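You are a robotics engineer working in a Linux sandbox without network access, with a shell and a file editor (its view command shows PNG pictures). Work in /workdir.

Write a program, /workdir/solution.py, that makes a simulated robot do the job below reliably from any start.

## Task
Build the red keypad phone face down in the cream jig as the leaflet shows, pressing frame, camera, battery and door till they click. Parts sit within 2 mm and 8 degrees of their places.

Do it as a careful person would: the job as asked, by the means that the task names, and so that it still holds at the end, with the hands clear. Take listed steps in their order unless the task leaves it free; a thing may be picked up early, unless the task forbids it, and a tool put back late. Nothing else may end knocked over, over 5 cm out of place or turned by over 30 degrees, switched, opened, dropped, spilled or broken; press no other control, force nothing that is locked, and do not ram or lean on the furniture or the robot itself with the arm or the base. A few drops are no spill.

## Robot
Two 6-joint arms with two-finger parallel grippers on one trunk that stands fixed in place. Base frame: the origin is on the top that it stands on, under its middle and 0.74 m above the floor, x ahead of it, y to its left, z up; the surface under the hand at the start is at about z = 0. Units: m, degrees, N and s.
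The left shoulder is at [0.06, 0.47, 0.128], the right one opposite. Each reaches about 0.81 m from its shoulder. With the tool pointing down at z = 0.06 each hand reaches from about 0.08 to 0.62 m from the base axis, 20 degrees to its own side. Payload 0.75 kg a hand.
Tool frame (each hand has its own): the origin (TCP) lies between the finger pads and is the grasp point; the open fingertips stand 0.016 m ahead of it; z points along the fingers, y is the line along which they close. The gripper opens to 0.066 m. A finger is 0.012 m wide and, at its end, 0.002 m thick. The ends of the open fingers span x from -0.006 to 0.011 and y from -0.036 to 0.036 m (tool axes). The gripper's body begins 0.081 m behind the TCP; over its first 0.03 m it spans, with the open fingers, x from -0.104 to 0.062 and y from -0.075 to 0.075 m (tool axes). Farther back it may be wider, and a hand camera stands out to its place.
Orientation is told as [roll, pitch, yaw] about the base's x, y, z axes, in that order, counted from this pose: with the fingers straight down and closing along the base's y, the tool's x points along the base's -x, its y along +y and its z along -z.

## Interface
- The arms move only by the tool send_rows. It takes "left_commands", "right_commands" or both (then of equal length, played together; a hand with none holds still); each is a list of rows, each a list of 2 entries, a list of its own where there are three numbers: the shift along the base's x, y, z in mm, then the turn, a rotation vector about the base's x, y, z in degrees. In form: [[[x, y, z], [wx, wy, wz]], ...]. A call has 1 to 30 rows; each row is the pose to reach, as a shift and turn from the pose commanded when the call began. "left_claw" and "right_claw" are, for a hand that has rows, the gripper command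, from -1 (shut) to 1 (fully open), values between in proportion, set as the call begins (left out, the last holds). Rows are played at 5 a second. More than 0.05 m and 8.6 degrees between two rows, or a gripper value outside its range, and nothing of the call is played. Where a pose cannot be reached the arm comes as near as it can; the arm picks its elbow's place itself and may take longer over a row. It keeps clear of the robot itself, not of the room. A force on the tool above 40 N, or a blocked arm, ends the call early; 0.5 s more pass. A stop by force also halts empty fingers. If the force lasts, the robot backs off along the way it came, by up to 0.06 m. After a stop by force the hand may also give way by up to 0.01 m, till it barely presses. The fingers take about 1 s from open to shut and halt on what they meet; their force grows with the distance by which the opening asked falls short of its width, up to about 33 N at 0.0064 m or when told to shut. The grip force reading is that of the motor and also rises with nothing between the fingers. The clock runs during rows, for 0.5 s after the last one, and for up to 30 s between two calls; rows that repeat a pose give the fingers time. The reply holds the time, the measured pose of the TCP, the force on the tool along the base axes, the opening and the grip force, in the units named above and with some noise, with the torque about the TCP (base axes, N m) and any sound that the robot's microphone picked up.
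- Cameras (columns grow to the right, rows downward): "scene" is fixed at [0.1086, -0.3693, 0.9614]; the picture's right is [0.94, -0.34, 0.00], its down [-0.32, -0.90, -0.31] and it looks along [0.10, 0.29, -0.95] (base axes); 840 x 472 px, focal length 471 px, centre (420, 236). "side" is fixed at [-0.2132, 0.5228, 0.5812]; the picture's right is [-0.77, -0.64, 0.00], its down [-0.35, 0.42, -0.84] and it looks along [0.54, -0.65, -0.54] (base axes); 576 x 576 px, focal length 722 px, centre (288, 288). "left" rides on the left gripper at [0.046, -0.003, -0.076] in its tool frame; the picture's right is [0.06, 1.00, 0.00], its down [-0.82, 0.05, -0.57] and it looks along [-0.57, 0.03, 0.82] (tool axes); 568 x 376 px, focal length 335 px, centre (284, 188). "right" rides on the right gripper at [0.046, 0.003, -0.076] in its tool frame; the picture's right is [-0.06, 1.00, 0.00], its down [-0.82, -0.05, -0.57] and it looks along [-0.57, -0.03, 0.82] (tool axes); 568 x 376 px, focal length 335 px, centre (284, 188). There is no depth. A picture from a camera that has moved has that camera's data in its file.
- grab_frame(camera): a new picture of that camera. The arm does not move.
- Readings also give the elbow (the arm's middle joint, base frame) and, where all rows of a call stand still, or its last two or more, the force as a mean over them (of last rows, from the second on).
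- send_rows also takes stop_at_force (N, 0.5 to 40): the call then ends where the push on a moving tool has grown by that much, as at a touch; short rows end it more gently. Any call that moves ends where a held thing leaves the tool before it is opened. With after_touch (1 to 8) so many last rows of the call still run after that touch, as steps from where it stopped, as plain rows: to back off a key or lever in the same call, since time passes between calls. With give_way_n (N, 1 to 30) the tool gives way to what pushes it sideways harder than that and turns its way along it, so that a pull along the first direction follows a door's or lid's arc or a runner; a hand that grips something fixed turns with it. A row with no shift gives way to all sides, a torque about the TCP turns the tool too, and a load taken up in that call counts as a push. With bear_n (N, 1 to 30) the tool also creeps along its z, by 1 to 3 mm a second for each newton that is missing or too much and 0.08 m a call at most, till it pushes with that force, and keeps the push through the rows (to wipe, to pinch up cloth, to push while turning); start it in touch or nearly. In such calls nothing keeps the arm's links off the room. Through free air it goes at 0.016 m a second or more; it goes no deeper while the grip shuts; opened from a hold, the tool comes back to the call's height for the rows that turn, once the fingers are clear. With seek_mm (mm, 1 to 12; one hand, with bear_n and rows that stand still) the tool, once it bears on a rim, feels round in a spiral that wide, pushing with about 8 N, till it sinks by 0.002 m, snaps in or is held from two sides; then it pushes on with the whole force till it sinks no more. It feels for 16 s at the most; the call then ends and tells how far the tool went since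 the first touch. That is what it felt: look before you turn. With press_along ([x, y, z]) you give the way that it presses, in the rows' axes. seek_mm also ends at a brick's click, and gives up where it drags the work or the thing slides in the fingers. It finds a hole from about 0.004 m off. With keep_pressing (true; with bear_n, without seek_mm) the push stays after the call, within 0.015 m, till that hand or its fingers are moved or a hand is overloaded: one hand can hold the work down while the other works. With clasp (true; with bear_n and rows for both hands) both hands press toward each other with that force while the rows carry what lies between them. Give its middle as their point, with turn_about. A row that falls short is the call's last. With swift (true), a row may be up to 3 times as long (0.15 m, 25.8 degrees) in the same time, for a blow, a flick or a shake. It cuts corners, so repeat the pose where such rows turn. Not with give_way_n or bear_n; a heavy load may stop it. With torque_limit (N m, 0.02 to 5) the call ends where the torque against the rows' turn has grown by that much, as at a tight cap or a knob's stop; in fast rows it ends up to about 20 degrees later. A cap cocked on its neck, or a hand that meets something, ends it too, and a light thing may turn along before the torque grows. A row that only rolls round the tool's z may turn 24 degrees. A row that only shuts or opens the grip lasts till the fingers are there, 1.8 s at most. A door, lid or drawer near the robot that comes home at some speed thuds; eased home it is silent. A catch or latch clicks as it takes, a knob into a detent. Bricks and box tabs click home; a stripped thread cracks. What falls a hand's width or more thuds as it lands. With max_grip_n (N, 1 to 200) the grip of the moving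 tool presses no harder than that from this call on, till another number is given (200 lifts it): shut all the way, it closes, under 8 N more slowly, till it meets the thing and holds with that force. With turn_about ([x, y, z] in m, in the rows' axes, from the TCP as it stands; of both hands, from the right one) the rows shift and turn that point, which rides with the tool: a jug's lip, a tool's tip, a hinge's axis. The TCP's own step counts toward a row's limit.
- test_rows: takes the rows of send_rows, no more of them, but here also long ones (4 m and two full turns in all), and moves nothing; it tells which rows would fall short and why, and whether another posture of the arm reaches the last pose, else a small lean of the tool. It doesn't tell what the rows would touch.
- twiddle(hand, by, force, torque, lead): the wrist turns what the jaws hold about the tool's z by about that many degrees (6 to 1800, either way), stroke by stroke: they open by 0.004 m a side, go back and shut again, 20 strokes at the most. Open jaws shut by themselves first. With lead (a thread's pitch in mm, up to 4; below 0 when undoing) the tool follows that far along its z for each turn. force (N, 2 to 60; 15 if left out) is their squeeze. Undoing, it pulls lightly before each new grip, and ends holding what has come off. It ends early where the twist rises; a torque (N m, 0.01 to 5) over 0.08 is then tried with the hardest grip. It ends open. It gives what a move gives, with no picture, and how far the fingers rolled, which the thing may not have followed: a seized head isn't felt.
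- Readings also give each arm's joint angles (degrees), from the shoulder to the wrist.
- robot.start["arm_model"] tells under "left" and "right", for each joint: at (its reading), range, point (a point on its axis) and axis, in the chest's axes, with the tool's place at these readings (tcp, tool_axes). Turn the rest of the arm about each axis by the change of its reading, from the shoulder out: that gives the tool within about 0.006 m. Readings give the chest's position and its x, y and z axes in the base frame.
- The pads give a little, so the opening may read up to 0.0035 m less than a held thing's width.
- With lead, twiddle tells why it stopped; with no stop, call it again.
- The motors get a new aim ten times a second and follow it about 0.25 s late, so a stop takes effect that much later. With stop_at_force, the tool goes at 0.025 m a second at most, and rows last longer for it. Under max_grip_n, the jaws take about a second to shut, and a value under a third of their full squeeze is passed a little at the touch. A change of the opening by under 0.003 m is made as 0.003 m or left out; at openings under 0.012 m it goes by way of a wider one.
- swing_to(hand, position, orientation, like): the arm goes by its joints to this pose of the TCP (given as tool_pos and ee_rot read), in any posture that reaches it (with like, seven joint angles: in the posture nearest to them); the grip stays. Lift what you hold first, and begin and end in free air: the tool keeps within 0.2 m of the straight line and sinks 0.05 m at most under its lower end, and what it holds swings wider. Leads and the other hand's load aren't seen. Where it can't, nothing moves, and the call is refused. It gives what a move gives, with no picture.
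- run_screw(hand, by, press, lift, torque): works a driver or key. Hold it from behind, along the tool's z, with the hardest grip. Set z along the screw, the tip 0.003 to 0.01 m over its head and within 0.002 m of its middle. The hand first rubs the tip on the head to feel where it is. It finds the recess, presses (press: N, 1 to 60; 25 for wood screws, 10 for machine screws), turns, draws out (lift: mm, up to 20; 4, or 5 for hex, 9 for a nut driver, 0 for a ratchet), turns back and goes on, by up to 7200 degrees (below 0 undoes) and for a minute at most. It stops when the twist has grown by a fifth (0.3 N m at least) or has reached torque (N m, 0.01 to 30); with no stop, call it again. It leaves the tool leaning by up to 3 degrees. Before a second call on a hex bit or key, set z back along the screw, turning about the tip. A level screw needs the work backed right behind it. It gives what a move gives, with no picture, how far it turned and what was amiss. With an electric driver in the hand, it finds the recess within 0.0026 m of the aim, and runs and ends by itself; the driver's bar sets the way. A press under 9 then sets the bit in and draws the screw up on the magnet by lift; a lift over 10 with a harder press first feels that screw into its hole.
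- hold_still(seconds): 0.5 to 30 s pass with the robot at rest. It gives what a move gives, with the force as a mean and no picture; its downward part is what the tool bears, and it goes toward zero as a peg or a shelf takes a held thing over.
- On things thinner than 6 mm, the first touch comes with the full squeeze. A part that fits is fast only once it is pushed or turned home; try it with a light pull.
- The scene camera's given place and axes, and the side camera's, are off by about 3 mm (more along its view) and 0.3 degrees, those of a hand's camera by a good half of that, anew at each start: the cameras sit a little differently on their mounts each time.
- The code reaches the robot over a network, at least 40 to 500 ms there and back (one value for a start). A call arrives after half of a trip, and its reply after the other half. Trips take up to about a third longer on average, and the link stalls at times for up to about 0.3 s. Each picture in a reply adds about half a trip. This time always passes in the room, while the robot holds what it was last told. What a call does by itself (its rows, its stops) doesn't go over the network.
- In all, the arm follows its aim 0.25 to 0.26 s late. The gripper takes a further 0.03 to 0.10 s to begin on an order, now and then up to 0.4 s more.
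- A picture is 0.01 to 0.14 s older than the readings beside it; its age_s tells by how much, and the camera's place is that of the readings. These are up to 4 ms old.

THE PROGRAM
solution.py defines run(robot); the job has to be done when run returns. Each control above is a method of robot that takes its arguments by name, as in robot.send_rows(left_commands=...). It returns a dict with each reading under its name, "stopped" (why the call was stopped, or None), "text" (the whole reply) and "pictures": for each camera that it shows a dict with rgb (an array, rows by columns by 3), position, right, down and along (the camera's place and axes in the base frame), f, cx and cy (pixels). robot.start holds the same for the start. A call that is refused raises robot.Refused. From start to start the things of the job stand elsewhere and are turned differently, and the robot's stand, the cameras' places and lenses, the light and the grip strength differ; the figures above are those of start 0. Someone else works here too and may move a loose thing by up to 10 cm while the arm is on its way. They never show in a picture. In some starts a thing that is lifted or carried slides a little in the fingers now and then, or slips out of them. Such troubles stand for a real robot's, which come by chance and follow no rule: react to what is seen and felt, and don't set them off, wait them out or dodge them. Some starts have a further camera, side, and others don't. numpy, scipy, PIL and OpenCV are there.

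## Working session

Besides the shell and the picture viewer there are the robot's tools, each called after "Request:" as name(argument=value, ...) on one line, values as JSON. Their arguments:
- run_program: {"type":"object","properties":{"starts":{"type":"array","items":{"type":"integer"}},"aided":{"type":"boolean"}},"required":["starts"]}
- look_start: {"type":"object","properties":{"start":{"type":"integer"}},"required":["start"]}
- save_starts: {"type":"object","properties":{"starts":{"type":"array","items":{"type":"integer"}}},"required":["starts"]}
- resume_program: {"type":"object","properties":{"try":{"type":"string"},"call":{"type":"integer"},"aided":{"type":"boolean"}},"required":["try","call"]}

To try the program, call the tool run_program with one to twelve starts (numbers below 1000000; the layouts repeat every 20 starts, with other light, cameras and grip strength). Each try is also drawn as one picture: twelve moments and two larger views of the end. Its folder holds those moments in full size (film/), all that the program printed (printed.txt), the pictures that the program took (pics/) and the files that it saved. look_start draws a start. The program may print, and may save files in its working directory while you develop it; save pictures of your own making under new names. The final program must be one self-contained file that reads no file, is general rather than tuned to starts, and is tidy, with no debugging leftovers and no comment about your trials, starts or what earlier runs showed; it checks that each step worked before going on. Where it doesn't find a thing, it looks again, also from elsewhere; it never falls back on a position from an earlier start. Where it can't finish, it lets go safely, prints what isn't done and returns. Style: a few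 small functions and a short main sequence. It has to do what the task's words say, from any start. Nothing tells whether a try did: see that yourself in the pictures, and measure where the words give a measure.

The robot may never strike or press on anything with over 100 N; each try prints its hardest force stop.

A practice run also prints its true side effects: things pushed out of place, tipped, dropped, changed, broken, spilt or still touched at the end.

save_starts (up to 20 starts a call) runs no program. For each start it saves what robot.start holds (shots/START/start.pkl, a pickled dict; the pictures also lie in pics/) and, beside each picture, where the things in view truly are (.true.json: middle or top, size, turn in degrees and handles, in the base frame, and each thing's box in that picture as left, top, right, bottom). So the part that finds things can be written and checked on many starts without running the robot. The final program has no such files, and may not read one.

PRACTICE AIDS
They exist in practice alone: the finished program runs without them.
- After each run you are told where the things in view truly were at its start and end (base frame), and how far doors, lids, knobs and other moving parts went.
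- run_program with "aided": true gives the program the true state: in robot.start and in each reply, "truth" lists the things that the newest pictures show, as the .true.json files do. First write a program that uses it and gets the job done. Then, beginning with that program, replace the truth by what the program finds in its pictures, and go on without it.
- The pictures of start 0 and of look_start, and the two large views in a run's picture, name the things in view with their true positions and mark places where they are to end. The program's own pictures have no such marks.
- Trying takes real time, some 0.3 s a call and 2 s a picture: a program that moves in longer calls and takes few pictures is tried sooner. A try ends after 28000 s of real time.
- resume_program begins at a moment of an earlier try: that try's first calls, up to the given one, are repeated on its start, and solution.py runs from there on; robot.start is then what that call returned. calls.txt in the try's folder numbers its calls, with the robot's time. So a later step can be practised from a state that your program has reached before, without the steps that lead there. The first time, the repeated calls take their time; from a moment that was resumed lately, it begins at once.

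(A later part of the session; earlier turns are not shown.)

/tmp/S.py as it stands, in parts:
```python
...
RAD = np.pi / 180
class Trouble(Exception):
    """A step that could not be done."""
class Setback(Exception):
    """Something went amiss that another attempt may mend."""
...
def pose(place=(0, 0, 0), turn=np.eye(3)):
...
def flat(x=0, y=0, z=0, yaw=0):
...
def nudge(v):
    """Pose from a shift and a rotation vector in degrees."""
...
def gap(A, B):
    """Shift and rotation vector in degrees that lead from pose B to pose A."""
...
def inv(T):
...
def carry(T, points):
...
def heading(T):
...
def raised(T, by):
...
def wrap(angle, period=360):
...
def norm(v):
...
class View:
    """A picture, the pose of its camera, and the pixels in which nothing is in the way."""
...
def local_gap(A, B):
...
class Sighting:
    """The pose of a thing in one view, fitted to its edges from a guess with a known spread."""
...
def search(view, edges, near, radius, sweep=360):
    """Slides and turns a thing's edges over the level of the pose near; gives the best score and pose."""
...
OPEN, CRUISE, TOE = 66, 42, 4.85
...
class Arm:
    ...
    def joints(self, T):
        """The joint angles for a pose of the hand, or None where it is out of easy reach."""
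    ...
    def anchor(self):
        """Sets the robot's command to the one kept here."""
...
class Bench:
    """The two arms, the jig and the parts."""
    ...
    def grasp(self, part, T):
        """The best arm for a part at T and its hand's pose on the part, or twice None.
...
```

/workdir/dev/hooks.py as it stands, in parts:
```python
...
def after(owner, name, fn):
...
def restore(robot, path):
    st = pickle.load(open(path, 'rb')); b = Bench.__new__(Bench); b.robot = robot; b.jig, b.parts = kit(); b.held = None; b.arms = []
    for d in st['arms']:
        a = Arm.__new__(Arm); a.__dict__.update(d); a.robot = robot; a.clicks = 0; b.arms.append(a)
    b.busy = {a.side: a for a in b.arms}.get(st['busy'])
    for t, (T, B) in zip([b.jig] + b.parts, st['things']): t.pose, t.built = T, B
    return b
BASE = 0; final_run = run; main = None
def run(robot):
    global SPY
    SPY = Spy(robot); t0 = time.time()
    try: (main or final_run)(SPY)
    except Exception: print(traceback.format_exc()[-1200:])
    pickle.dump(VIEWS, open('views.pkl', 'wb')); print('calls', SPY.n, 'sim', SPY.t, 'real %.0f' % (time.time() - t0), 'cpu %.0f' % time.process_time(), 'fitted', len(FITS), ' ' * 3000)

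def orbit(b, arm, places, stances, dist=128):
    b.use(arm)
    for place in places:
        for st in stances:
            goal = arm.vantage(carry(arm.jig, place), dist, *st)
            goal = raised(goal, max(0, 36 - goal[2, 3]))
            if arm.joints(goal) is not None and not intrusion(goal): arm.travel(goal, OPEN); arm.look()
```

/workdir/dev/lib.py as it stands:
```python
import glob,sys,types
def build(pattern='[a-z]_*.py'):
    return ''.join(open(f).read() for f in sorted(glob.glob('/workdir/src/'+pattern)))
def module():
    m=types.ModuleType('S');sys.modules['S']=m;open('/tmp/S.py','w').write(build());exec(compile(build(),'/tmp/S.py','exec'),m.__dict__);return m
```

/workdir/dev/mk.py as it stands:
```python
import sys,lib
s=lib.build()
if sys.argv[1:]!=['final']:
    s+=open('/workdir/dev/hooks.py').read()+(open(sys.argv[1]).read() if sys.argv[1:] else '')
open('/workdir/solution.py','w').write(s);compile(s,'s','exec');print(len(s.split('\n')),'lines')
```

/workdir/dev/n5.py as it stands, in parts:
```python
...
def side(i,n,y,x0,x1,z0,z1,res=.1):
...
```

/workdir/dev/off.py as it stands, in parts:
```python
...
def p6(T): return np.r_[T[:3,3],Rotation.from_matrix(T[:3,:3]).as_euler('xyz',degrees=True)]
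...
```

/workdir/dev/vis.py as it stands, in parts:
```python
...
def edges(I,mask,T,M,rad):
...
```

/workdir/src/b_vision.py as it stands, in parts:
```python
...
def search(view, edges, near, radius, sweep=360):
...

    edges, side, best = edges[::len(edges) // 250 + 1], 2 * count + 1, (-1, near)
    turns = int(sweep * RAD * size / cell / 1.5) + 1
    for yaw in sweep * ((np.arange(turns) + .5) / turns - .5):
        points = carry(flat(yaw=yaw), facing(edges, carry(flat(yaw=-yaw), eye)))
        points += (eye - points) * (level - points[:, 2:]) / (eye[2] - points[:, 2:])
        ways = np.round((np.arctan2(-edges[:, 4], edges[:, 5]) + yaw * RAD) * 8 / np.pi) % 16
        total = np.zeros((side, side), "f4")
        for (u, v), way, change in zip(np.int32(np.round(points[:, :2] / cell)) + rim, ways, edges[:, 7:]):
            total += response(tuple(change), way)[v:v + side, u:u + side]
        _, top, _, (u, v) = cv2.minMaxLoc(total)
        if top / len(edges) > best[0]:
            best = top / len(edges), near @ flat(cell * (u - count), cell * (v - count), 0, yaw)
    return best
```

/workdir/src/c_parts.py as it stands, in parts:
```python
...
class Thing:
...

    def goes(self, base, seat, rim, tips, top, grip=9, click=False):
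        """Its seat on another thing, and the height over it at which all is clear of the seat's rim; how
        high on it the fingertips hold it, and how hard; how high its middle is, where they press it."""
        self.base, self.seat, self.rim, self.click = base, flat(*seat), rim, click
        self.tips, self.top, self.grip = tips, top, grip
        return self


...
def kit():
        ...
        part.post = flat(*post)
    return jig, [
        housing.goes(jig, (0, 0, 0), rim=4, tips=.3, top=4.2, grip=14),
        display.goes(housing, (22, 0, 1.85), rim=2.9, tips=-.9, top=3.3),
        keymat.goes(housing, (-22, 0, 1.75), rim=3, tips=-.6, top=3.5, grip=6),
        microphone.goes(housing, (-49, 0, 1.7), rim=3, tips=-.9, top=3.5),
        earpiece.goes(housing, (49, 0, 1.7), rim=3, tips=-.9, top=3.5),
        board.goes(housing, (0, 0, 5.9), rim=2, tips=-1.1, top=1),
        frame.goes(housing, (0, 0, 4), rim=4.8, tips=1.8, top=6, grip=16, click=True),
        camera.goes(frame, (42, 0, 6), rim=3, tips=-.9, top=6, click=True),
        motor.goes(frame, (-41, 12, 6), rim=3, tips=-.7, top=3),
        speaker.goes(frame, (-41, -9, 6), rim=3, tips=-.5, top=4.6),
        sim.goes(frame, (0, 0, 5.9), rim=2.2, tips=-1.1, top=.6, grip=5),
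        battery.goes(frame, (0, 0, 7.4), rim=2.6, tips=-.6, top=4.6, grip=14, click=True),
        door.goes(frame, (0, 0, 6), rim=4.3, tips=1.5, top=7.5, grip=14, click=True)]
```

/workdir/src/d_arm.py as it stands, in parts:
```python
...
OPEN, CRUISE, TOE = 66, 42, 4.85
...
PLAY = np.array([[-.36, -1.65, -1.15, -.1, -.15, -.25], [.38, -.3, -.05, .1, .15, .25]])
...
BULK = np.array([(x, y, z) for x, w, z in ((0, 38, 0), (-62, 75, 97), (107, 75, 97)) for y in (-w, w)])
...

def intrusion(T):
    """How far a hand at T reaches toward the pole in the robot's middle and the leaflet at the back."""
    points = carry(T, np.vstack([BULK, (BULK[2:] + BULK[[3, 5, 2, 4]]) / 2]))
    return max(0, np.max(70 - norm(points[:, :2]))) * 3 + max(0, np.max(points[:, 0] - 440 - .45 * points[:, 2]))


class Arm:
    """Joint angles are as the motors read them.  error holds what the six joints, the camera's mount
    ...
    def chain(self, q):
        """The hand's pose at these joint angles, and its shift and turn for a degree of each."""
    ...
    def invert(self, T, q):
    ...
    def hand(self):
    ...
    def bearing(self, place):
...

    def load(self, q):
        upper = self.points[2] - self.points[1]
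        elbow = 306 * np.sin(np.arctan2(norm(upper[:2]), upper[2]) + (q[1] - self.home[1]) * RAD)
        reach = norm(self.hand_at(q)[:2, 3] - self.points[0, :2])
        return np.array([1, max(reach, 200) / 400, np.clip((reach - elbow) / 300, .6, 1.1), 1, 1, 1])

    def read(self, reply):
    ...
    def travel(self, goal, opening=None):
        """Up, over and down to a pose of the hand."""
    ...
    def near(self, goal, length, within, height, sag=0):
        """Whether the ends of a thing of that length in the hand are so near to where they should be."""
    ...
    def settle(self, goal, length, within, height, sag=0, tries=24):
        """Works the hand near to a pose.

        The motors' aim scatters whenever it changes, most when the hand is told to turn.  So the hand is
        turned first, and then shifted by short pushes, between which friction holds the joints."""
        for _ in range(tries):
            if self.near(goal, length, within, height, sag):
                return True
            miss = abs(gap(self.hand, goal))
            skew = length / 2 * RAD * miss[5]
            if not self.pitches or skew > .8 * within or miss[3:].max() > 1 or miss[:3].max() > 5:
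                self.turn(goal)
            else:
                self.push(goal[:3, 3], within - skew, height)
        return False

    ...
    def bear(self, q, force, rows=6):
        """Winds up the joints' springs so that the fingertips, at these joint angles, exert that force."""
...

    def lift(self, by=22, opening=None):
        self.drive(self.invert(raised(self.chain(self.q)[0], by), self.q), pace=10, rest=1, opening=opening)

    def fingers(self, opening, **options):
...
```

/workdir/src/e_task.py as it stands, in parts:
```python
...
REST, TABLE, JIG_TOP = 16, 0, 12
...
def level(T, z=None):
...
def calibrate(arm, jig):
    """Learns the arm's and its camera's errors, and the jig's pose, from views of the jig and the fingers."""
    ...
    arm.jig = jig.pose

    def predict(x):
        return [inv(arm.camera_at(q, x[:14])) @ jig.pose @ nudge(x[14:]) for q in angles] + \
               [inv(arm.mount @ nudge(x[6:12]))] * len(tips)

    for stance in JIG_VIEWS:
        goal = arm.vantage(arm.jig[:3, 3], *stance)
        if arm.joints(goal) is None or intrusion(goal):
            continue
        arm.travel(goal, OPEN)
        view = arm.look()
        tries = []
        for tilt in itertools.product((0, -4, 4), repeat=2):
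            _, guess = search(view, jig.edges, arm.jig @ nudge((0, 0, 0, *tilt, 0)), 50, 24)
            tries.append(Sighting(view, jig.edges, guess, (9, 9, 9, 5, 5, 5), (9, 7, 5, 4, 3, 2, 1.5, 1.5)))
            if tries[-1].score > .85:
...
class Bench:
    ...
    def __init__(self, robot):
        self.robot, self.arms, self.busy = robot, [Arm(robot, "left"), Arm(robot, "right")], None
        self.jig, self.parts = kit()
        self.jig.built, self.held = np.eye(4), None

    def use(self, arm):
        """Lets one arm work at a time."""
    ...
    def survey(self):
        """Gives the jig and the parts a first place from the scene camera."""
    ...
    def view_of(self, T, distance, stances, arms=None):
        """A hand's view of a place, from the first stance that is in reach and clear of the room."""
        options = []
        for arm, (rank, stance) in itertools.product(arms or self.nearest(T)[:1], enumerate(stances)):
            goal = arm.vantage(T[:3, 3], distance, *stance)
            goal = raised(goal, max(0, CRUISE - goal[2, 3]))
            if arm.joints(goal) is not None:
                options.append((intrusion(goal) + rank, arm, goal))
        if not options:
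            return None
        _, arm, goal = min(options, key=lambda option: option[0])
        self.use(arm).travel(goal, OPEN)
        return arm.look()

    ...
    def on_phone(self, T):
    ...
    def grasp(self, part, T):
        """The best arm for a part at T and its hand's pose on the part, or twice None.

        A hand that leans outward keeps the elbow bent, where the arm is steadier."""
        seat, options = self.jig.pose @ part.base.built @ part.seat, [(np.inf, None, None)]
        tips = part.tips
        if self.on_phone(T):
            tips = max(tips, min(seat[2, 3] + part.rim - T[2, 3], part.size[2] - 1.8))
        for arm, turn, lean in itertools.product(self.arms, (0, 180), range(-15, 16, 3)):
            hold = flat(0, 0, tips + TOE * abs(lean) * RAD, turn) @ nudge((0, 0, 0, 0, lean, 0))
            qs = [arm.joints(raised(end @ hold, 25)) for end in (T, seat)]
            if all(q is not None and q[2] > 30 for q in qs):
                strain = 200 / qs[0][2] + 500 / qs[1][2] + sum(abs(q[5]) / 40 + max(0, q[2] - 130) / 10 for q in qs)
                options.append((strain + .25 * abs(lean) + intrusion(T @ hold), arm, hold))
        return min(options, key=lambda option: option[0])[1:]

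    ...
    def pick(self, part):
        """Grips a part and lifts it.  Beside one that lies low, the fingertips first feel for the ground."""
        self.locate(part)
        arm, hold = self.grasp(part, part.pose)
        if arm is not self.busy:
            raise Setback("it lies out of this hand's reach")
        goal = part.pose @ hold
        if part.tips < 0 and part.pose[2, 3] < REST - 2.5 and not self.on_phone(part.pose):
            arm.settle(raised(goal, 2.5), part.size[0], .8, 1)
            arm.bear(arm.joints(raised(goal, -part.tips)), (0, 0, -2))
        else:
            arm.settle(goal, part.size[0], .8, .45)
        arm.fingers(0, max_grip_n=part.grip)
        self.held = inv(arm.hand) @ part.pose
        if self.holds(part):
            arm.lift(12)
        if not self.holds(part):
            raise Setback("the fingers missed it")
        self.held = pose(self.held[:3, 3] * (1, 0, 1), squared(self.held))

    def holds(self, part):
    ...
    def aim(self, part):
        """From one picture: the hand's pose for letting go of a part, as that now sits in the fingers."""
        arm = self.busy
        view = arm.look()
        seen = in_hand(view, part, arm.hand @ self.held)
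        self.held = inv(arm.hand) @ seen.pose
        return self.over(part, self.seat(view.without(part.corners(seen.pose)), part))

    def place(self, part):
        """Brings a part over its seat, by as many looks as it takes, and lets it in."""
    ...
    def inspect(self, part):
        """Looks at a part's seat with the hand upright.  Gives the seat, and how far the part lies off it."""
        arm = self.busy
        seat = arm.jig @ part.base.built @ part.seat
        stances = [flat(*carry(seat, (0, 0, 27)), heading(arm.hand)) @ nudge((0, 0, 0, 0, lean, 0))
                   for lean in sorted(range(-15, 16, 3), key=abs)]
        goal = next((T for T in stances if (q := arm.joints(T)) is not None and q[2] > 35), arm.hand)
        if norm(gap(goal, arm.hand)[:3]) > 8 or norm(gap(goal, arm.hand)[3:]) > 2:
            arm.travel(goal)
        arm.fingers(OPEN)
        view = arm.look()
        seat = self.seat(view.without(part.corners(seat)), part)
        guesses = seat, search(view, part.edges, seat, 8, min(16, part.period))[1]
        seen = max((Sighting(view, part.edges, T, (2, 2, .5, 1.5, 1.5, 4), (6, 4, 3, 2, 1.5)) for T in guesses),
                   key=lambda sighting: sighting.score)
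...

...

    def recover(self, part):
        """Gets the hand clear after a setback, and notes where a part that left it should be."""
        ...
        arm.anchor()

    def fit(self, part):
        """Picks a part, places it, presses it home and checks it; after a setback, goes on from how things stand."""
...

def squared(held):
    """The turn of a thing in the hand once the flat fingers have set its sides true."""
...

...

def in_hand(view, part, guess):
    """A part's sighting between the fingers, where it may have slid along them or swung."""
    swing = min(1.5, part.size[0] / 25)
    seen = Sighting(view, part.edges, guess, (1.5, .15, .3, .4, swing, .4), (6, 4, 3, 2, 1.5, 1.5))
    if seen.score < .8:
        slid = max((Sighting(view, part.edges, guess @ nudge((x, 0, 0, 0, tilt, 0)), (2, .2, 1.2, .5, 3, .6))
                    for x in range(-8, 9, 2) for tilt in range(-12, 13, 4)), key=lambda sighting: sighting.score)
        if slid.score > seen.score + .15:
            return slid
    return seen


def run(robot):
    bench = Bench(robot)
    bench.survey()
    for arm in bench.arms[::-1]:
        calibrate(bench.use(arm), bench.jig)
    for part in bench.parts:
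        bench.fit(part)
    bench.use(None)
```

```bash
cd /workdir; python - <<'EOF'
import re
def sub(path, old, new, count=1):
    s=open(path).read(); assert old in s, (path, old); open(path,'w').write(s.replace(old,new,count))
# vision guard
sub('src/b_vision.py', """        for (u, v), way, change in zip(np.int32(np.round(points[:, :2] / cell)) + rim, ways, edges[:, 7:]):
""", """        cells = np.int32(np.clip(np.round(points[:, :2] / cell), -rim, rim)) + rim
        for (u, v), way, change in zip(cells, ways, edges[:, 7:]):
""")
# parts
sub('src/c_parts.py', '''    def goes(self, base, seat, rim, tips, top, grip=9, click=False):
        """Its seat on another thing, and the height over it at which all is clear of the seat's rim; how
        high on it the fingertips hold it, and how hard; how high its middle is, where they press it."""''',
'''    def goes(self, base, seat, rim, tips, top, grip=9, click=0):
        """Its seat on another thing, and the height over it at which all is clear of the seat's rim; how
        high on it the fingertips hold it, and how hard; how high its middle is, where they press it; and
        how far it stands proud till it is clicked in."""''')
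sub('src/c_parts.py', "top=6, grip=16, click=True", "top=6, grip=16, click=1")
sub('src/c_parts.py', "top=6, click=True", "top=6, click=2")
sub('src/c_parts.py', "top=4.6, grip=14, click=True", "top=4.6, grip=14, click=1.2")
sub('src/c_parts.py', "top=7.5, grip=14, click=True", "top=7.5, grip=14, click=2")
# arm
sub('src/d_arm.py', '''def intrusion(T):
    """How far a hand at T reaches toward the pole in the robot's middle and the leaflet at the back."""
    points = carry(T, np.vstack([BULK, (BULK[2:] + BULK[[3, 5, 2, 4]]) / 2]))
    return max(0, np.max(70 - norm(points[:, :2]))) * 3 + max(0, np.max(points[:, 0] - 440 - .45 * points[:, 2]))


''', '')
sub('src/d_arm.py', '''    def load(self, q):''', '''    def intrusion(self, T):
        """How far a hand at T reaches toward the pole in the robot's middle, its own shoulder and the leaflet."""
        points, wrist = carry(T, np.vstack([BULK, (BULK[2:] + BULK[[3, 5, 2, 4]]) / 2])), carry(T, (0, 0, 70))
        across = min(45, abs(wrap(heading(T) - self.bearing(wrist), 180)))
        return (3 * max(0, np.max(70 - norm(points[:, :2])))
                + 3 * max(0, 150 + .4 * across - norm(wrist[:2] - self.points[0, :2]))
                + max(0, np.max(points[:, 0] - 440 - .45 * points[:, 2])))

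    def load(self, q):''')
sub('src/d_arm.py', '''        for _ in range(tries):
            if self.near(goal, length, within, height, sag):
                return True
            miss = abs(gap(self.hand, goal))
''', '''        for attempt in range(tries):
            if self.near(goal, length, within, height, sag):
                return True
            miss = abs(gap(self.hand, goal))
            if attempt > 2 and miss.max() > 9:
                raise Setback("the arm does not follow")
''')
sub('src/e_task.py', "or intrusion(goal):", "or arm.intrusion(goal):")
sub('src/e_task.py', "(intrusion(goal) + rank", "(arm.intrusion(goal) + rank")
sub('src/e_task.py', "+ intrusion(T @ hold)", "+ arm.intrusion(T @ hold)")
sub('src/e_task.py', "itertools.product(self.arms, (0, 180), range(-15, 16, 3))", "itertools.product(self.arms, (0, 180), range(-21, 22, 3))")
sub('src/e_task.py', "strain + .25 * abs(lean) +", "strain + .25 * abs(lean) + max(0, abs(lean) - 15) +")
sub('dev/hooks.py', "not intrusion(goal)", "not arm.intrusion(goal)")
EOF
cat dev/q9.py | head -30; ls shots | tr '\n' ' '
```

```text
from off import *
C=calls('028_start1');V=views('028_start1');A,st=state('028_start1');ims=[]
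for rec in V:
    if rec[0] in(433,244,242,363,124):
        v=view(C,rec);ims.append(cv2.resize(bgr(v),None,fx=1.3,fy=1.3))
print([r[0] for r in V])
mont(ims[:4],2,'a.png',['']*4)
0 1 10 11 12 13 14 15 16 17 18 19 2 3 4 5 6 7 8 9 
```

```bash
cd /workdir/dev; cat > r1.py <<'EOF'
from off import *
import sys
class R: pass
for s in map(int,sys.argv[1:]):
    r=R();r.start=pickle.load(open(f'/workdir/shots/{s}/start.pkl','rb'))
    b=S.Bench(r)
    import json
    tr={}
    for f in glob.glob(f'/workdir/shots/{s}/pics/*.true.json'):
        j=json.load(open(f)); j=j['things'] if isinstance(j,dict) and 'things' in j else j
        for t in j: tr[t['name']]=t
    NM={'display':'display module','keymat':'rubber keymat','circuit board':'keypad circuit board','camera':'camera module','SIM card':'sim card','battery':'keypad battery'}
    def P(t,z): return S.flat(*(np.array(t['centre'][:2])*1000),z,t['yaw'])
    jig=[t for k,t in tr.items() if 'jig' in k]
    v=S.View(r.start['pictures']['scene'])
    if jig: b.jig.pose=P(jig[0],12)
    else:
        sc,T=S.search(v,b.jig.edges,S.raised(S.MIDDLE,12),200,30); b.jig.pose=T
    rest=None
    for p in b.parts:
        if p.post is not None and NM.get(p.name,p.name) in tr and p.name in('battery','loudspeaker','SIM card','camera','microphone'): rest=P(tr[NM.get(p.name,p.name)],16)@S.inv(p.post)
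    out=[]
    for p in b.parts:
        p.built=p.base.built@p.seat
    for p in b.parts:
        t=tr.get(NM.get(p.name,p.name))
        T=P(t,t['foot_top_z'][0]*1000) if t else rest@p.post if p.post is not None and rest is not None else None
        if T is None: out.append(p.name[:4]+'?');continue
        a,h=b.grasp(p,T)
        if not a: out.append(p.name[:4]+' NONE');continue
        lean=p6(S.inv(S.flat(yaw=S.heading(h)))@h)[4]; q=a.joints(S.raised(b.jig.pose@p.built@h,10)); q0=a.joints(T@h)
        i=a.intrusion(T@h)
        out.append('%s %s%+d%s e%d/%s%s'%(p.name.split()[-1][:4],a.side[0].upper(),round(lean),'' if abs(S.heading(h))<1 else "'",-1 if q0 is None else q0[2],'-' if q is None else int(q[2]),' !%d'%i if i else ''))
    print(s,b.jig.pose[:2,3].round(),' | '.join(out))
EOF
python r1.py 0 1 2 3 4 5 6 7 8 9 10 11 12 13 14 15 16 17 18 19
```

```text
0 [260.  10.] hous L+0 e120/74 | disp L+0 e104/66 | keym L+0 e119/80 | micr R-6' e124/56 | earp R+0' e113/83 | boar L+0 e100/73 | fram R+0' e147/66 | came R+0' e128/80 | moto R-6' e111/57 | loud R-3' e102/56 | card R+0' e115/66 | batt R+0' e90/66 | door L-6 e62/80
1 [254.   3.] hous L+0 e119/72 | disp L+0 e101/64 | keym L+0 e114/79 | micr R-6' e125/60 | earp R+0' e108/85 | boar L+0 e92/72 !0 | fram L+21' e99/96 !12 | came R+0' e131/83 | moto R-3' e123/56 | loud R-3' e110/60 | card R+0' e131/70 | batt R+0' e114/69 | door L-12 e75/85
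2 [257.   5.] hous L+0 e113/72 | disp L+0 e92/64 | keym L+0 e105/79 | micr R-3' e142/54 | earp R+0' e134/84 | boar L+0 e81/72 !56 | fram R+0 e87/71 | came R+0' e147/82 | moto R-3' e131/55 | loud R-3' e125/58 | card R+0' e134/69 | batt R+0' e114/68 | door L+0 e58/71
3 [260. -87.] hous R+3 e77/99 !13 | disp R+0' e68/100 | keym R-6' e48/95 | micr R+0' e150/82 | earp R+0' e142/106 | boar R-12' e44/105 | fram R+0' e118/95 | came R+21' e147/87 !10 | moto R+0' e143/82 | loud R+0' e135/85 | card R+0' e150/95 | batt R+0' e131/94 | door R+15 e75/109 !28
4 [257. -93.] hous R-12' e45/107 | disp R-3' e46/105 | keym L-9 e125/56 | micr R+0' e137/84 | earp R+0' e127/108 | boar R-15' e41/109 | fram R-6' e77/102 | came R+0' e146/106 | moto R+0' e134/84 | loud R+0' e123/87 | card R+0' e142/96 | batt R+0' e124/96 | door R+0' e92/96
5 [260.   4.] hous L+0 e125/72 | disp L+0 e108/64 | keym L+0 e120/79 | micr R-6' e121/59 | earp R+0' e104/84 | boar L+0 e100/72 | fram L+0 e70/71 | came R+0' e127/82 | moto R-6' e116/59 | loud R-3' e102/58 | card R+0' e122/68 | batt R+0' e101/68 | door R-18' e39/89 !35
6 [213. -42.] hous L+0 e119/61 | disp L-6 e115/61 | keym L+0 e126/69 | micr R+0' e142/74 | earp R+0' e133/101 | boar L+0 e113/61 | fram R+0' e88/88 | came R+0' e150/99 | moto R+0' e136/74 | loud R+0' e126/77 | card R+0' e143/88 | batt R+0' e124/88 | door R-3' e48/91
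7 [257.  14.] hous L+0 e122/75 | disp L+0 e109/68 | keym L+0 e126/82 | micr R-6' e138/55 | earp R+0' e131/82 | boar L+0 e110/75 | fram L+0 e58/75 | came R+0' e140/79 | moto R-6' e124/56 | loud R-6' e120/59 | card R+0' e126/65 | batt R+0' e105/65 | door L-6 e48/81 !26
8 [257. -91.] hous R-15' e45/109 | disp R-12' e43/111 | keym L-9 e111/57 | micr R+0' e148/84 | earp R+0' e140/107 | boar L-15 e94/57 | fram R+0' e79/96 | came R+15' e148/93 | moto R+0' e142/84 | loud R+0' e134/86 | card R+0' e149/96 | batt R+0' e131/96 | door R+0 e115/97
9 [267.  12.] hous L+0 e125/73 | disp L+0 e109/66 | keym L+0 e123/80 | micr R-6' e140/54 | earp R+0' e130/81 | boar L+0 e104/73 | fram L+0 e67/73 | came R+0' e143/78 | moto R-6' e128/54 | loud R-6' e122/58 | card R+0' e130/64 | batt R+0' e110/64 | door L-9 e46/83 !31
10 [258.  15.] hous L+0 e123/75 | disp L+0 e107/68 | keym L+0 e121/82 | micr R-9' e125/60 | earp R+0' e109/81 | boar L+0 e102/75 | fram L+0 e94/75 | came R+0' e128/79 | moto R-6' e114/55 | loud R-6' e104/59 | card R+0' e119/65 | batt R+0' e95/64 | door L+0 e63/74
11 [258. -38.] hous L+0 e110/56 | disp L-6 e94/56 | keym L+0 e104/65 | micr R+0' e126/67 | earp R+0' e118/95 | boar L-3 e82/60 !19 | fram R+0' e124/82 | came R+0' e133/93 | moto R+0' e115/67 | loud R+0' e106/70 | card R+0' e122/82 | batt R+0' e99/82 !18 | door R+0' e86/82
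12 [211. -96.] hous R-9' e47/111 | disp R-3' e46/110 | keym L-6 e114/57 | micr R+0' e137/90 | earp R+0' e127/114 | boar L-12 e99/57 | fram R+0' e88/102 | came R+0' e146/112 | moto R+0' e134/91 | loud R+0' e124/93 | card R+0' e143/102 | batt R+0' e125/102 | door R+0' e76/102
13 [264.   5.] hous L+0 e137/72 | disp L+0 e124/64 | keym L+0 e137/79 | micr R-6' e130/58 | earp R+0' e116/83 | boar L+0 e121/71 | fram R+0' e63/68 | came R+0' e134/81 | moto R-6' e121/58 | loud R-3' e109/57 | card R+0' e125/67 | batt R+0' e103/67 | door R-6' e44/75 !23
14 [264.  -5.] hous L+0 e125/68 | disp L+0 e106/60 | keym L+0 e117/75 | micr R-3' e120/57 | earp R+0' e107/86 | boar L+0 e96/68 | fram R+0 e123/73 | came R+0' e128/84 | moto R-3' e114/58 | loud R+0' e100/56 | card R+0' e122/71 | batt R-9' e107/81 | door L+0 e60/67
15 [260.   8.] hous L+0 e125/73 | disp L+0 e109/66 | keym L+0 e124/80 | micr R-6' e116/57 | earp R+0' e100/83 | boar L+0 e106/73 | fram R+0' e132/67 | came R+0' e122/80 | moto R-6' e108/58 | loud R-6' e97/61 | card R+0' e114/67 | batt R+0' e90/67 | door L-6 e62/79
16 [258. -42.] hous L-3 e115/59 | disp L-9 e99/60 | keym L+0 e106/63 | micr R+0' e123/68 | earp R+0' e111/96 | boar L-3 e84/59 | fram R+0' e60/83 | came R+0' e133/94 | moto R+0' e120/68 | loud R+0' e108/71 | card R+0' e130/83 | batt R-15' e122/98 | door R+12' e61/69 !46
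17 [264.  13.] hous L+0 e129/74 | disp L+0 e116/67 | keym L+0 e131/81 | micr R-6' e120/54 | earp R+0' e107/81 | boar L+0 e115/74 | fram R+0' e121/65 | came R+0' e124/78 | moto R-6' e109/55 | loud R-6' e99/59 | card R+0' e113/65 | batt R+0' e88/64 !31 | door L+9 e56/61 !2
18 [257. -93.] hous R-9' e46/105 | disp R-9' e49/109 | keym L-9 e94/56 | micr R+0' e134/84 | earp R+0' e126/108 | boar L-9 e67/45 !29 | fram R+0' e112/97 | came R+0' e140/106 | moto R+0' e123/84 | loud R+0' e115/87 | card R+0' e129/96 | batt R+0' e107/96 | door R+12 e93/108 !5
19 [260.  12.] hous L+0 e129/74 | disp L+0 e112/67 | keym L+0 e125/81 | micr R-6' e135/55 | earp R+0' e120/82 | boar L+0 e106/74 | fram R+21 e46/92 !20 | came R+0' e140/79 | moto R-6' e129/56 | loud R-6' e119/59 | card R+0' e134/65 | batt R+0' e114/65 | door R-3' e71/69
```

```bash
cd /workdir/dev; python - <<'EOF'
import json,glob
for s in range(20):
    for f in glob.glob(f'/workdir/shots/{s}/pics/*.true.json'):
        j=json.load(open(f)); j=j['things'] if isinstance(j,dict) and 'things' in j else j
        t=[t for t in j if 'leaflet' in t['name']]
        if t: t=t[0]; print(s,{k:v for k,v in t.items() if k not in('name','box')}); break
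EOF
```

```text
0 {'centre': [0.609, -0.037, 0.133], 'size': [0.42, 0.193, 0.265], 'yaw': -88.0, 'tilt': 0, 'foot_top_z': [0.0, 0.265]}
2 {'centre': [0.614, 0.046, 0.133], 'size': [0.42, 0.193, 0.265], 'yaw': -90.0, 'tilt': 0, 'foot_top_z': [0.0, 0.265]}
4 {'centre': [0.602, -0.07, 0.133], 'size': [0.42, 0.193, 0.265], 'yaw': -94.0, 'tilt': 0, 'foot_top_z': [0.0, 0.265]}
6 {'centre': [0.567, -0.095, 0.133], 'size': [0.42, 0.193, 0.265], 'yaw': -93.0, 'tilt': 0, 'foot_top_z': [0.0, 0.265]}
7 {'centre': [0.587, 0.017, 0.133], 'size': [0.42, 0.193, 0.265], 'yaw': -86.0, 'tilt': 0, 'foot_top_z': [0.0, 0.265]}
8 {'centre': [0.559, 0.013, 0.133], 'size': [0.42, 0.193, 0.265], 'yaw': -91.0, 'tilt': 0, 'foot_top_z': [0.0, 0.265]}
9 {'centre': [0.58, -0.059, 0.133], 'size': [0.42, 0.193, 0.265], 'yaw': -92.0, 'tilt': 0, 'foot_top_z': [0.0, 0.265]}
10 {'centre': [0.585, 0.008, 0.133], 'size': [0.42, 0.193, 0.265], 'yaw': -93.0, 'tilt': 0, 'foot_top_z': [0.0, 0.265]}
11 {'centre': [0.587, 0.036, 0.133], 'size': [0.42, 0.193, 0.265], 'yaw': -90.0, 'tilt': 0, 'foot_top_z': [0.0, 0.265]}
12 {'centre': [0.542, -0.166, 0.133], 'size': [0.42, 0.193, 0.265], 'yaw': -91.0, 'tilt': 0, 'foot_top_z': [0.0, 0.265]}
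13 {'centre': [0.579, -0.048, 0.133], 'size': [0.42, 0.193, 0.265], 'yaw': -88.0, 'tilt': 0, 'foot_top_z': [0.0, 0.265]}
14 {'centre': [0.605, 0.081, 0.133], 'size': [0.42, 0.193, 0.265], 'yaw': -93.0, 'tilt': 0, 'foot_top_z': [0.0, 0.265]}
15 {'centre': [0.603, 0.09, 0.133], 'size': [0.42, 0.193, 0.265], 'yaw': -89.0, 'tilt': 0, 'foot_top_z': [0.0, 0.265]}
17 {'centre': [0.59, 0.132, 0.133], 'size': [0.42, 0.193, 0.265], 'yaw': -84.0, 'tilt': 0, 'foot_top_z': [0.0, 0.265]}
18 {'centre': [0.621, -0.026, 0.133], 'size': [0.42, 0.193, 0.265], 'yaw': -92.0, 'tilt': 0, 'foot_top_z': [0.0, 0.265]}
19 {'centre': [0.564, 0.121, 0.133], 'size': [0.42, 0.193, 0.265], 'yaw': -90.0, 'tilt': 0, 'foot_top_z': [0.0, 0.265]}
```

View /workdir/start0/pics/000_side.png

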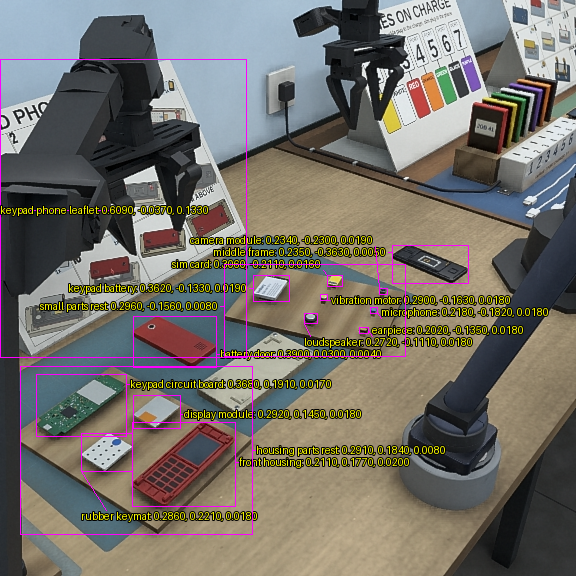

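```bash
cd /workdir; cat > dev/ed.py <<'EOF'
def sub(path, old, new, count=1):
    path='/workdir/'+path
    s=open(path).read(); assert old in s, (path, old); open(path,'w').write(s.replace(old,new,count))
def between(path, a, b, new):
    path='/workdir/'+path
    s=open(path).read(); i=s.index(a); j=s.index(b,i) if b else len(s); open(path,'w').write(s[:i]+new+s[j:])
EOF
cd dev; python - <<'EOF'
from ed import *
sub('src/d_arm.py', "+ max(0, np.max(points[:, 0] - 440 - .45 * points[:, 2])))", "+ max(0, np.max(points[:, 0] - 440 - .45 * points[:, 2])) / 2)")
sub('src/e_task.py', "max(0, abs(lean) - 15) +", "2 * max(0, abs(lean) - 15) +")
between('src/e_task.py', "        guesses = seat, search(view, part.edges, seat, 8", "    def recover(", '''        due = raised(seat, 0 if arm.clicks else part.click)
        guesses = due, search(view, part.edges, due, 8, min(16, part.period))[1]
        seen = max((Sighting(view, part.edges, T, (2, 2, .5, 1.5, 1.5, 4), (6, 4, 3, 2, 1.5)) for T in guesses),
                   key=lambda sighting: sighting.score)
        if seen.score < .4:
            return seat, np.inf
        miss = abs(local_gap(seen.pose, due))
        part.pose, part.offset = level(seen.pose), level(inv(seat) @ seen.pose, 0)
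        return seat, max(miss[0], miss[1] + part.size[0] / 2 * RAD * miss[5] * bool(part.period), miss[2] - 1.2)

    def press(self, part, seat, astray):
        """Presses on a part with the shut fingertips, till it clicks if it should, and tells how high it stands.
        One that lies astray is first drawn to its seat under a light touch."""
        arm, clicks = self.busy, self.busy.clicks
        arm.fingers(0)
        goal = pose(carry(seat @ part.offset, (0, 0, part.top)), arm.hand[:3, :3])
        goal = raised(goal, min(TOE, part.size[0] / 4) * abs(goal[2, 0]))
        arm.travel(raised(goal, 9 + 2 * astray))
        arm.settle(raised(goal, 3.5 + 2 * astray), 0, .8, 1.2)
        q = arm.joints(goal)
        arm.bear(q, (0, 0, -3))
        if astray:
            q = arm.drag(gap(seat, seat @ part.offset)[:2])
        for force in range(8, 32, 4):
            if not part.click or arm.clicks > clicks or gap(arm.hand, goal)[2] > part.click + 1.2:
                break
            arm.bear(q, (0, 0, -force))
        height = gap(arm.hand, goal)[2]
        arm.bear(arm.q, (0, 0, 0))
        arm.lift()
        return height

    def home(self, part):
        """Works a part that lies on or close to its seat into it.  Tells whether it clicked, or else is right in."""
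        arm = self.busy
        seat, miss = self.inspect(part)
        for attempt in range(3):
            if miss > 4.5 and not arm.clicks:
                break
            height = self.press(part, seat, not arm.clicks and (miss > .9 or attempt > 0))
            seat, miss = self.inspect(part)
            if arm.clicks if part.click else miss < 1.3 and height < (1.4 if miss < .7 else .8):
                return True
        return False

''')
sub('src/d_arm.py', '''    def lift(self''', '''    def drag(self, way):
        """Draws what the fingertips bear on along a way, by a growing pull, till it is there or sinks in.
        Gives the joint angles at which it ends."""
        start, unit = self.hand, way / (norm(way) + 1e-9)
        q = self.invert(flat(*way) @ self.chain(self.q)[0], self.q)
        for pull in np.arange(.25, 3, .25):
            self.bear(q, (*pull * unit, -3), rows=2)
            gone = gap(self.hand, start)
            if gone[:2] @ unit > norm(way) + 1 or gone[2] < -1.2:
                break
        return self.q

    def lift(self''')
between('src/e_task.py', "def in_hand(", "def run(", '''def in_hand(view, part, guess):
    """A part's sighting between the fingers, where it may have slid along them or swung."""
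    long = part.size[0] > 20
    seen = Sighting(view, part.marks, guess, (1.5, .15, .3, .4, 1.5 if long else .2, .4), (6, 4, 3, 2, 1.5, 1.5))
    if seen.score < .8:
        spread, tilts = ((2, .2, 1.2, .5, 3, .6), range(-12, 13, 4)) if long else ((2, .2, .3, .4, .2, .4), [0])
        slid = max((Sighting(view, part.marks, guess @ nudge((x, 0, 0, 0, tilt, 0)), spread)
                    for x in range(-8, 9, 2) for tilt in tilts), key=lambda sighting: sighting.score)
        if slid.score > seen.score + .15:
            return slid
    return seen


''')
EOF
cat >> hooks.py <<'EOF'
_drag = Arm.drag
def drag(s, way):
    H = s.hand; old = s.bear; log = []
    def b(*a, **k): old(*a, **k); log.append(gap(s.hand, H)[:3])
    s.bear = b
    try: return _drag(s, way)
    finally: del s.bear; print('   drag', way, ' '.join('(%.1f %.1f %.1f)' % tuple(g) for g in log))
Arm.drag = drag
EOF
cat > x9.py <<'EOF'
VERB=0
RNG=np.random.default_rng(SEED); OFF={}
_over=Bench.over
def over(s,p,seat):
    if p.name not in OFF:
        a=RNG.uniform(0,7); OFF[p.name]=flat(*(RNG.uniform(1.4,2.6)*np.array([np.cos(a),np.sin(a)]))); print('OFF',p.name,OFF[p.name][:2,3])
    return _over(s,p,seat@OFF[p.name])
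Bench.over=over
after(Bench,'place',lambda r,n0,s,p: OFF.__setitem__(p.name,np.eye(4)))
def main(robot):
    b = restore(robot, '/workdir/runs/%s/state_%d.pkl' % (RUN, BASE))
    for a in b.arms: a.play=np.clip(a.play,PLAY-.25,PLAY+.25)
    for p in b.parts:
        if p.built is None: b.fit(p)
    b.use(None)
EOF
(echo "RUN,BASE,SEED='030_start7',147,1"; cat x9.py) > /tmp/x.py; python mk.py /tmp/x.py; ls ../runs/030_start7/*.pkl
```

```text
1136 lines
../runs/030_start7/calls.pkl
../runs/030_start7/state_114.pkl
../runs/030_start7/state_147.pkl
../runs/030_start7/state_49.pkl
../runs/030_start7/state_84.pkl
../runs/030_start7/views.pkl
```

Request:
resume_program(try="030_start7", call=147, aided=true)

```text
start 7: the program ran to its end; ended at 923 s after 442 calls; force stops 0; side effects: none; picture: runs/038_start7/film.png
truly, at the start (base frame, m): front housing middle [0.168, 0.167, 0.02], turned -78.0 degrees; rubber keymat middle [0.236, 0.219, 0.018], turned -78.0 degrees; display module middle [0.252, 0.145, 0.018], turned -78.0 degrees; keypad circuit board middle [0.322, 0.199, 0.017], turned -78.0 degrees; loudspeaker middle [0.224, -0.166, 0.018], turned -58.0 degrees; sim card middle [0.279, -0.256, 0.016], turned -58.0 degrees; middle frame middle [0.343, 0.004, 0.005], turned -106.0 degrees; keypad battery middle [0.317, -0.168, 0.019], turned -58.0 degrees; battery door middle [0.429, 0.021, 0.004], turned -89.0 degrees; housing parts rest middle [0.246, 0.183, 0.008], turned -78.0 degrees; small parts rest middle [0.257, -0.205, 0.008], turned -58.0 degrees; keypad phone leaflet middle [0.587, 0.017, 0.133], turned -86.0 degrees; button cap middle [0.34, 0.365, 0.015], turned -90.0 degrees; port cover middle [0.395, 0.365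, 0.02], turned -90.0 degrees; torch module middle [0.29, 0.365, 0.014], turned -90.0 degrees; circuit parts rest middle [0.318, 0.425, 0.008], turned -90.0 degrees
truly, at the end (base frame, m): front housing middle [0.26, 0.01, 0.016], turned -90.0 degrees; rubber keymat middle [0.26, 0.033, 0.015], turned -90.0 degrees; display module middle [0.26, -0.012, 0.015], turned -90.0 degrees; keypad circuit board middle [0.26, 0.01, 0.018], turned -90.0 degrees; loudspeaker middle [0.253, 0.051, 0.025], turned -89.0 degrees; sim card middle [0.26, 0.011, 0.022], turned -89.0 degrees; middle frame middle [0.26, 0.01, 0.02], turned -90.0 degrees; keypad battery middle [0.26, 0.01, 0.025], turned -90.0 degrees; battery door middle [0.26, 0.01, 0.025], turned -90.0 degrees; charge indicator middle [0.235, 0.365, 0.014], turned -90.0 degrees; torch module middle [0.29, 0.365, 0.014], turned -90.0 degrees; spring plate middle [0.24, 0.46, 0.018], turned -90.0 degrees; copper contact plate middle [0.318, 0.46, 0.021], turned -90.0 degrees; button cap middle [0.34, 0.365, 0.015], turned -90.0 degrees; circuit parts rest middle [0.318, 0.425, 0.008], turned -90.0 degrees; port cover middle [0.395, 0.365, 0.02], turned -90.0 degrees
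```

```bash
cd /workdir; grep -v "rec #\|located\|picked" runs/038_start7/printed.txt | cut -c1-250 | sed 's/ *$//'
```

```text
OFF microphone [-2.3  -1.08]
 inspect #179 miss 3.55 0.25 0.89 [-3.55 -0.77  4.71] true [259.  61.  15.  19. -90.   2.]
   drag [ 0.81 -3.54] (0.1 -0.2 0.0) (-0.1 -0.4 -0.1) (0.4 -2.1 0.2) (0.4 -2.1 0.2) (0.4 -2.1 0.2) (0.4 -2.2 0.2) (0.8 -4.9 -1.6)
 press #194 height -0.36 F 3
 inspect #196 miss 0.63 0.71 0.75 [ 0.56 -0.17  6.51] true [260.  58.  13.  16. -90.   0.]
FIT #196 t333 microphone
OFF earpiece [1.35 2.15]
 inspect #221 miss 2.13 0.47 0.65 [ 0.61  1.91 -3.65] true [262. -41.  15.  18. -93.   0.]
   drag [-1.92  0.6 ] (-0.2 -0.0 0.0) (-0.7 0.2 0.1) (-0.9 0.3 0.1) (-3.6 0.4 -1.9)
 press #232 height -0.64 F 3
 inspect #234 miss 0.39 0.65 0.65 [ 0.3  -0.36  0.54] true [259. -40.  13.  16. -90.   0.]
FIT #234 t390 earpiece
OFF circuit board [-1.1   1.56]
 inspect #260 miss 0.48 0.87 0.87 [ 0.28 -0.45 -0.03] true [259.  10.  17.  20. -90.   0.]
 press #267 height -0.54 F 3
 inspect #269 miss 0.48 0.91 0.91 [-0.3  -0.45 -0.03] true [259.  10.  17.  20. -90.   0.]
FIT #269 t445 circuit board
OFF middle frame [ 1.67 -0.89]
 inspect #315 miss 1.58 0.99 0.99 [ 1.58 -0.91  0.21] true [259.   8.  17.  27. -90.   1.]
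   drag [0.93 1.57] (0.3 0.2 0.0) (0.3 0.8 0.1) (0.5 1.0 0.1) (0.6 1.2 0.1) (0.6 1.2 0.0) (1.0 2.3 0.2) (1.0 2.2 0.2) (1.1 2.3 0.2) (1.1 2.3 0.1) (1.2 2.3 0.0) (1.3 2.3 0.1)
   ! #335 send_rows None ['heard: snap']
 press #337 height -1.21 F 20
 inspect #339 miss 0.60 0.97 0.97 [-0.6   0.01  0.36] true [260.  10.  16.  25. -90.   0.]
FIT #339 t544 middle frame
OFF camera [-1.09 -0.93]
 inspect #365 miss 0.46 0.55 0.55 [ 0.46  0.21 -0.  ] true [260. -32.  23.  28. -88.   0.]
   ! #373 send_rows None ['heard: snap']
 press #375 height 0.35 F 3
 inspect #377 miss 0.12 0.57 0.55 [ 0.03 -0.06 -0.78] true [260. -32.  21.  27. -88.   0.]
FIT #377 t604 camera
OFF vibration motor [ 1.09 -1.73]
 inspect #398 miss 1.33 0.61 0.61 [ 1.02 -1.33 -0.  ] true [270.  49.  20.  29. -87.  20.]
   drag [1.31 1.04] (0.1 0.2 0.0) (0.4 0.6 -0.2) (0.9 0.8 -0.2) (1.0 0.9 -0.2) (1.0 0.9 -0.2) (1.4 1.4 0.1) (1.4 1.4 0.1) (1.4 1.5 0.1) (1.5 1.5 0.1) (1.5 1.5 0.2) (1.6 1.5 0.1)
 press #415 height -0.16 F 3
 inspect #417 miss 0.30 0.86 0.86 [-0.3   0.27  0.  ] true [273.  51.  21.  25. -88.   0.]
FIT #417 t663 vibration motor
OFF loudspeaker [-1.58  1.74]
 inspect #441 miss 1.57 0.27 0.58 [-1.01  1.57  0.  ] true [252.  51.  21.  29. -88.   9.]
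   drag [-1.55 -1.04] (-0.1 -0.1 -0.0) (-0.2 -0.1 -0.0) (-0.4 -0.1 -0.0) (-0.5 -0.2 -0.0) (-0.5 -0.2 -0.0) (-4.2 -2.4 -0.6)
 press #453 height -0.14 F 3
 inspect #455 miss 1.04 0.69 0.69 [-0.53  1.04  0.  ] true [252.  51.  21.  28. -89.   7.]
FIT #455 t721 loudspeaker
OFF SIM card [-1.02  1.66]
 inspect #475 miss 1.56 0.91 0.89 [-1.56  1.48  0.08] true [261.  11.  21.  24. -90.   5.]
   drag [-1.46 -1.58] (-0.1 0.0 -0.0) (-0.2 -0.1 -0.0) (-0.7 -0.9 -0.4) (-3.1 -1.9 -0.8)
 press #486 height -0.19 F 3
 inspect #488 miss 0.33 1.00 1.00 [-0.33 -0.05 -0.1 ] true [260.  10.  21.  22. -90.   0.]
FIT #488 t772 SIM card
OFF battery [1.11 1.52]
 inspect #520 miss 1.65 1.00 1.00 [ 1.18  1.6  -0.09] true [262.   8.  25.  30. -90.   0.]
   drag [-1.62  1.16] (-0.1 0.3 -0.0) (-0.5 0.4 0.1) (-0.6 0.5 0.1) (-0.8 0.9 -0.0) (-0.9 0.9 -0.0) (-3.4 1.6 -0.9)
   ! #534 send_rows None ['heard: snap']
 press #536 height -0.08 F 12
 inspect #538 miss 0.36 0.98 0.98 [-0.36 -0.02 -0.  ] true [260.  10.  23.  28. -90.   0.]
FIT #538 t844 battery
OFF battery door [0.25 1.7 ]
 inspect #563 miss 1.80 0.80 0.80 [-1.64  1.54 -0.26] true [261.  11.  22.  32. -90.   1.]
   drag [-1.55 -1.63] (-0.1 -0.1 0.1) (-0.1 -0.1 0.1) (-2.2 -0.9 -0.6) (-2.3 -1.1 -0.6) (-2.3 -1.4 -0.6) (-2.3 -1.4 -0.6) (-2.5 -1.4 -0.5) (-2.7 -1.4 -0.4) (-2.7 -1.5 -0.4) (-2.8 -1.5 -0.5) (-3.5 -2.5 -0.6)
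   ! #583 send_rows None ['heard: snap']
 press #585 height -0.34 F 12
 inspect #587 miss 0.59 0.86 0.86 [ 0.59 -0.01  0.04] true [260.  10.  21.  29. -90.   0.]
FIT #587 t918 battery door
calls 589 sim 923.0 real 724 cpu 14 fitted 10
```

```bash
cd /workdir/dev; python - <<'EOF'
from ed import *
between('src/e_task.py', "    def home(", "def squared(", '''    def home(self, part):
        """Works a part that lies on or close to its seat into it.  Tells whether it clicked, or else is right in."""
        arm = self.busy
        seat, miss = self.inspect(part)
        astray = miss > .9
        for allowed in (1.4, 1.4, 1.6, 1.6, 2, 2):
            if miss > 4.5 and not arm.clicks:
                break
            height = self.press(part, seat, astray and not arm.clicks)
            seat, miss = self.inspect(part)
            if arm.clicks if part.click else not astray and miss + max(height, 0) < allowed:
                return True
            astray = not astray
        return False

    def put_back(self):
        """Sets what the hand holds down where it was taken."""
        arm, self.held = self.busy, None
        arm.travel(raised(self.taken, 8))
        arm.settle(raised(self.taken, 1), 0, 1, 1, tries=8)
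        arm.fingers(arm.opening + 8)
        arm.lift()

    def recover(self, part):
        """Gets the hand clear after a setback, and notes where a part that left it should be."""
        arm = self.busy
        if self.held is not None and ("left the tool" in (arm.reply["stopped"] or "") or not self.holds(part)):
            part.pose, self.held = level(arm.hand @ self.held, min(REST, arm.hand[2, 3])), None
            arm.fingers(min(OPEN, max(arm.opening, part.size[1]) + 6))
        arm.lift(max(3, CRUISE + 10 - arm.hand[2, 3]))
        arm.anchor()

    def fit(self, part):
        """Picks a part, places it, presses it home and checks it; after a setback, goes on from how things stand."""
        placed, failed = False, False
        for arm in self.arms:
            arm.clicks = 0
        for attempt in range(12):
            try:
                if failed and self.busy:
                    self.recover(part)
                failed = False
                if self.held is not None and attempt % 3 == 2:
                    self.put_back()
                if not placed:
                    if self.held is None:
                        self.pick(part)
                    self.place(part)
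                placed = True
                if self.home(part):
                    part.built = part.base.built @ part.seat @ part.offset
                    return
                placed = False
            except (Setback, self.robot.Refused) as setback:
                print("Setback with the %s: %s" % (part.name, setback))
                failed = True
        raise Trouble("the %s does not go in" % part.name)

    def leave(self):
        """Lets go of what is held and takes the hand out of the way."""
        if self.held is not None:
            self.put_back()
        self.use(None)


''')
between('src/e_task.py', "def run(", None, '''def run(robot):
    bench, troubles = Bench(robot), (Trouble, Setback, robot.Refused)
    try:
        bench.survey()
        for arm in bench.arms[::-1]:
            calibrate(bench.use(arm), bench.jig)
        for part in bench.parts:
            bench.fit(part)
        print("The phone is built.")
    except troubles as trouble:
        print("Stopped: %s.  Not fitted: %s." % (trouble, ", ".join(p.name for p in bench.parts if p.built is None)))
    with contextlib.suppress(*troubles):
        bench.leave()
''')
sub('src/e_task.py', "        self.jig.built, self.held = np.eye(4), None\n", """        self.jig.built = np.eye(4)
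        self.held = self.taken = None    # the pose of a part in the hand, and the hand's when it took it
""")
sub('src/e_task.py', "        self.held = inv(arm.hand) @ part.pose\n", "        self.held, self.taken = inv(arm.hand) @ part.pose, arm.hand\n")
sub('src/e_task.py', "            arm.settle(goal, part.size[0], .8, .45)\n", "            arm.settle(goal, part.size[0], .8, .45, tries=8 if self.on_phone(part.pose) else 24)\n")
sub('src/e_task.py', '''        seen = in_hand(view, part, arm.hand @ self.held)
''', '''        seen = in_hand(view, part, arm.hand @ self.held)
        if seen.score < .35:
            raise Setback("it is not to be seen between the fingers")
''')
EOF
cat > x2.py <<'EOF'
VERB = 1
_cal = calibrate
after(Bench, 'survey', lambda r, n0, s: print('survey', [p.name for p in s.parts if p.pose is None]))
EOF
python mk.py x2.py; sed -n '/def pick/,/def holds/p' ../src/e_task.py
```

```text
1152 lines
    def pick(self, part):
        """Grips a part and lifts it.  Beside one that lies low, the fingertips first feel for the ground."""
        self.locate(part)
        arm, hold = self.grasp(part, part.pose)
        if arm is not self.busy:
            raise Setback("it lies out of this hand's reach")
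        goal = part.pose @ hold
        if part.tips < 0 and part.pose[2, 3] < REST - 2.5 and not self.on_phone(part.pose):
            arm.settle(raised(goal, 2.5), part.size[0], .8, 1)
            arm.bear(arm.joints(raised(goal, -part.tips)), (0, 0, -2))
        else:
            arm.settle(goal, part.size[0], .8, .45, tries=8 if self.on_phone(part.pose) else 24)
        arm.fingers(0, max_grip_n=part.grip)
        self.held, self.taken = inv(arm.hand) @ part.pose, arm.hand
        if self.holds(part):
            arm.lift(12)
        if not self.holds(part):
            raise Setback("the fingers missed it")
        self.held = pose(self.held[:3, 3] * (1, 0, 1), squared(self.held))

    def holds(self, part):
```

```bash
cd /workdir/dev; python - <<'EOF'
from ed import *
sub('src/e_task.py', '''        arm, self.held = self.busy, None
        arm.travel(raised(self.taken, 8))
        arm.settle(raised(self.taken, 1), 0, 1, 1, tries=8)
''', '''        arm = self.busy
        arm.travel(raised(self.taken, 8))
        arm.settle(raised(self.taken, 1), 0, 1, 1, tries=8)
        self.held = None
''')
sub('dev/hooks.py', "b.held = None;", "b.held = b.taken = None;")
EOF
python mk.py x2.py; cp -r ../src ../src_old3
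```

```text
1153 lines
```

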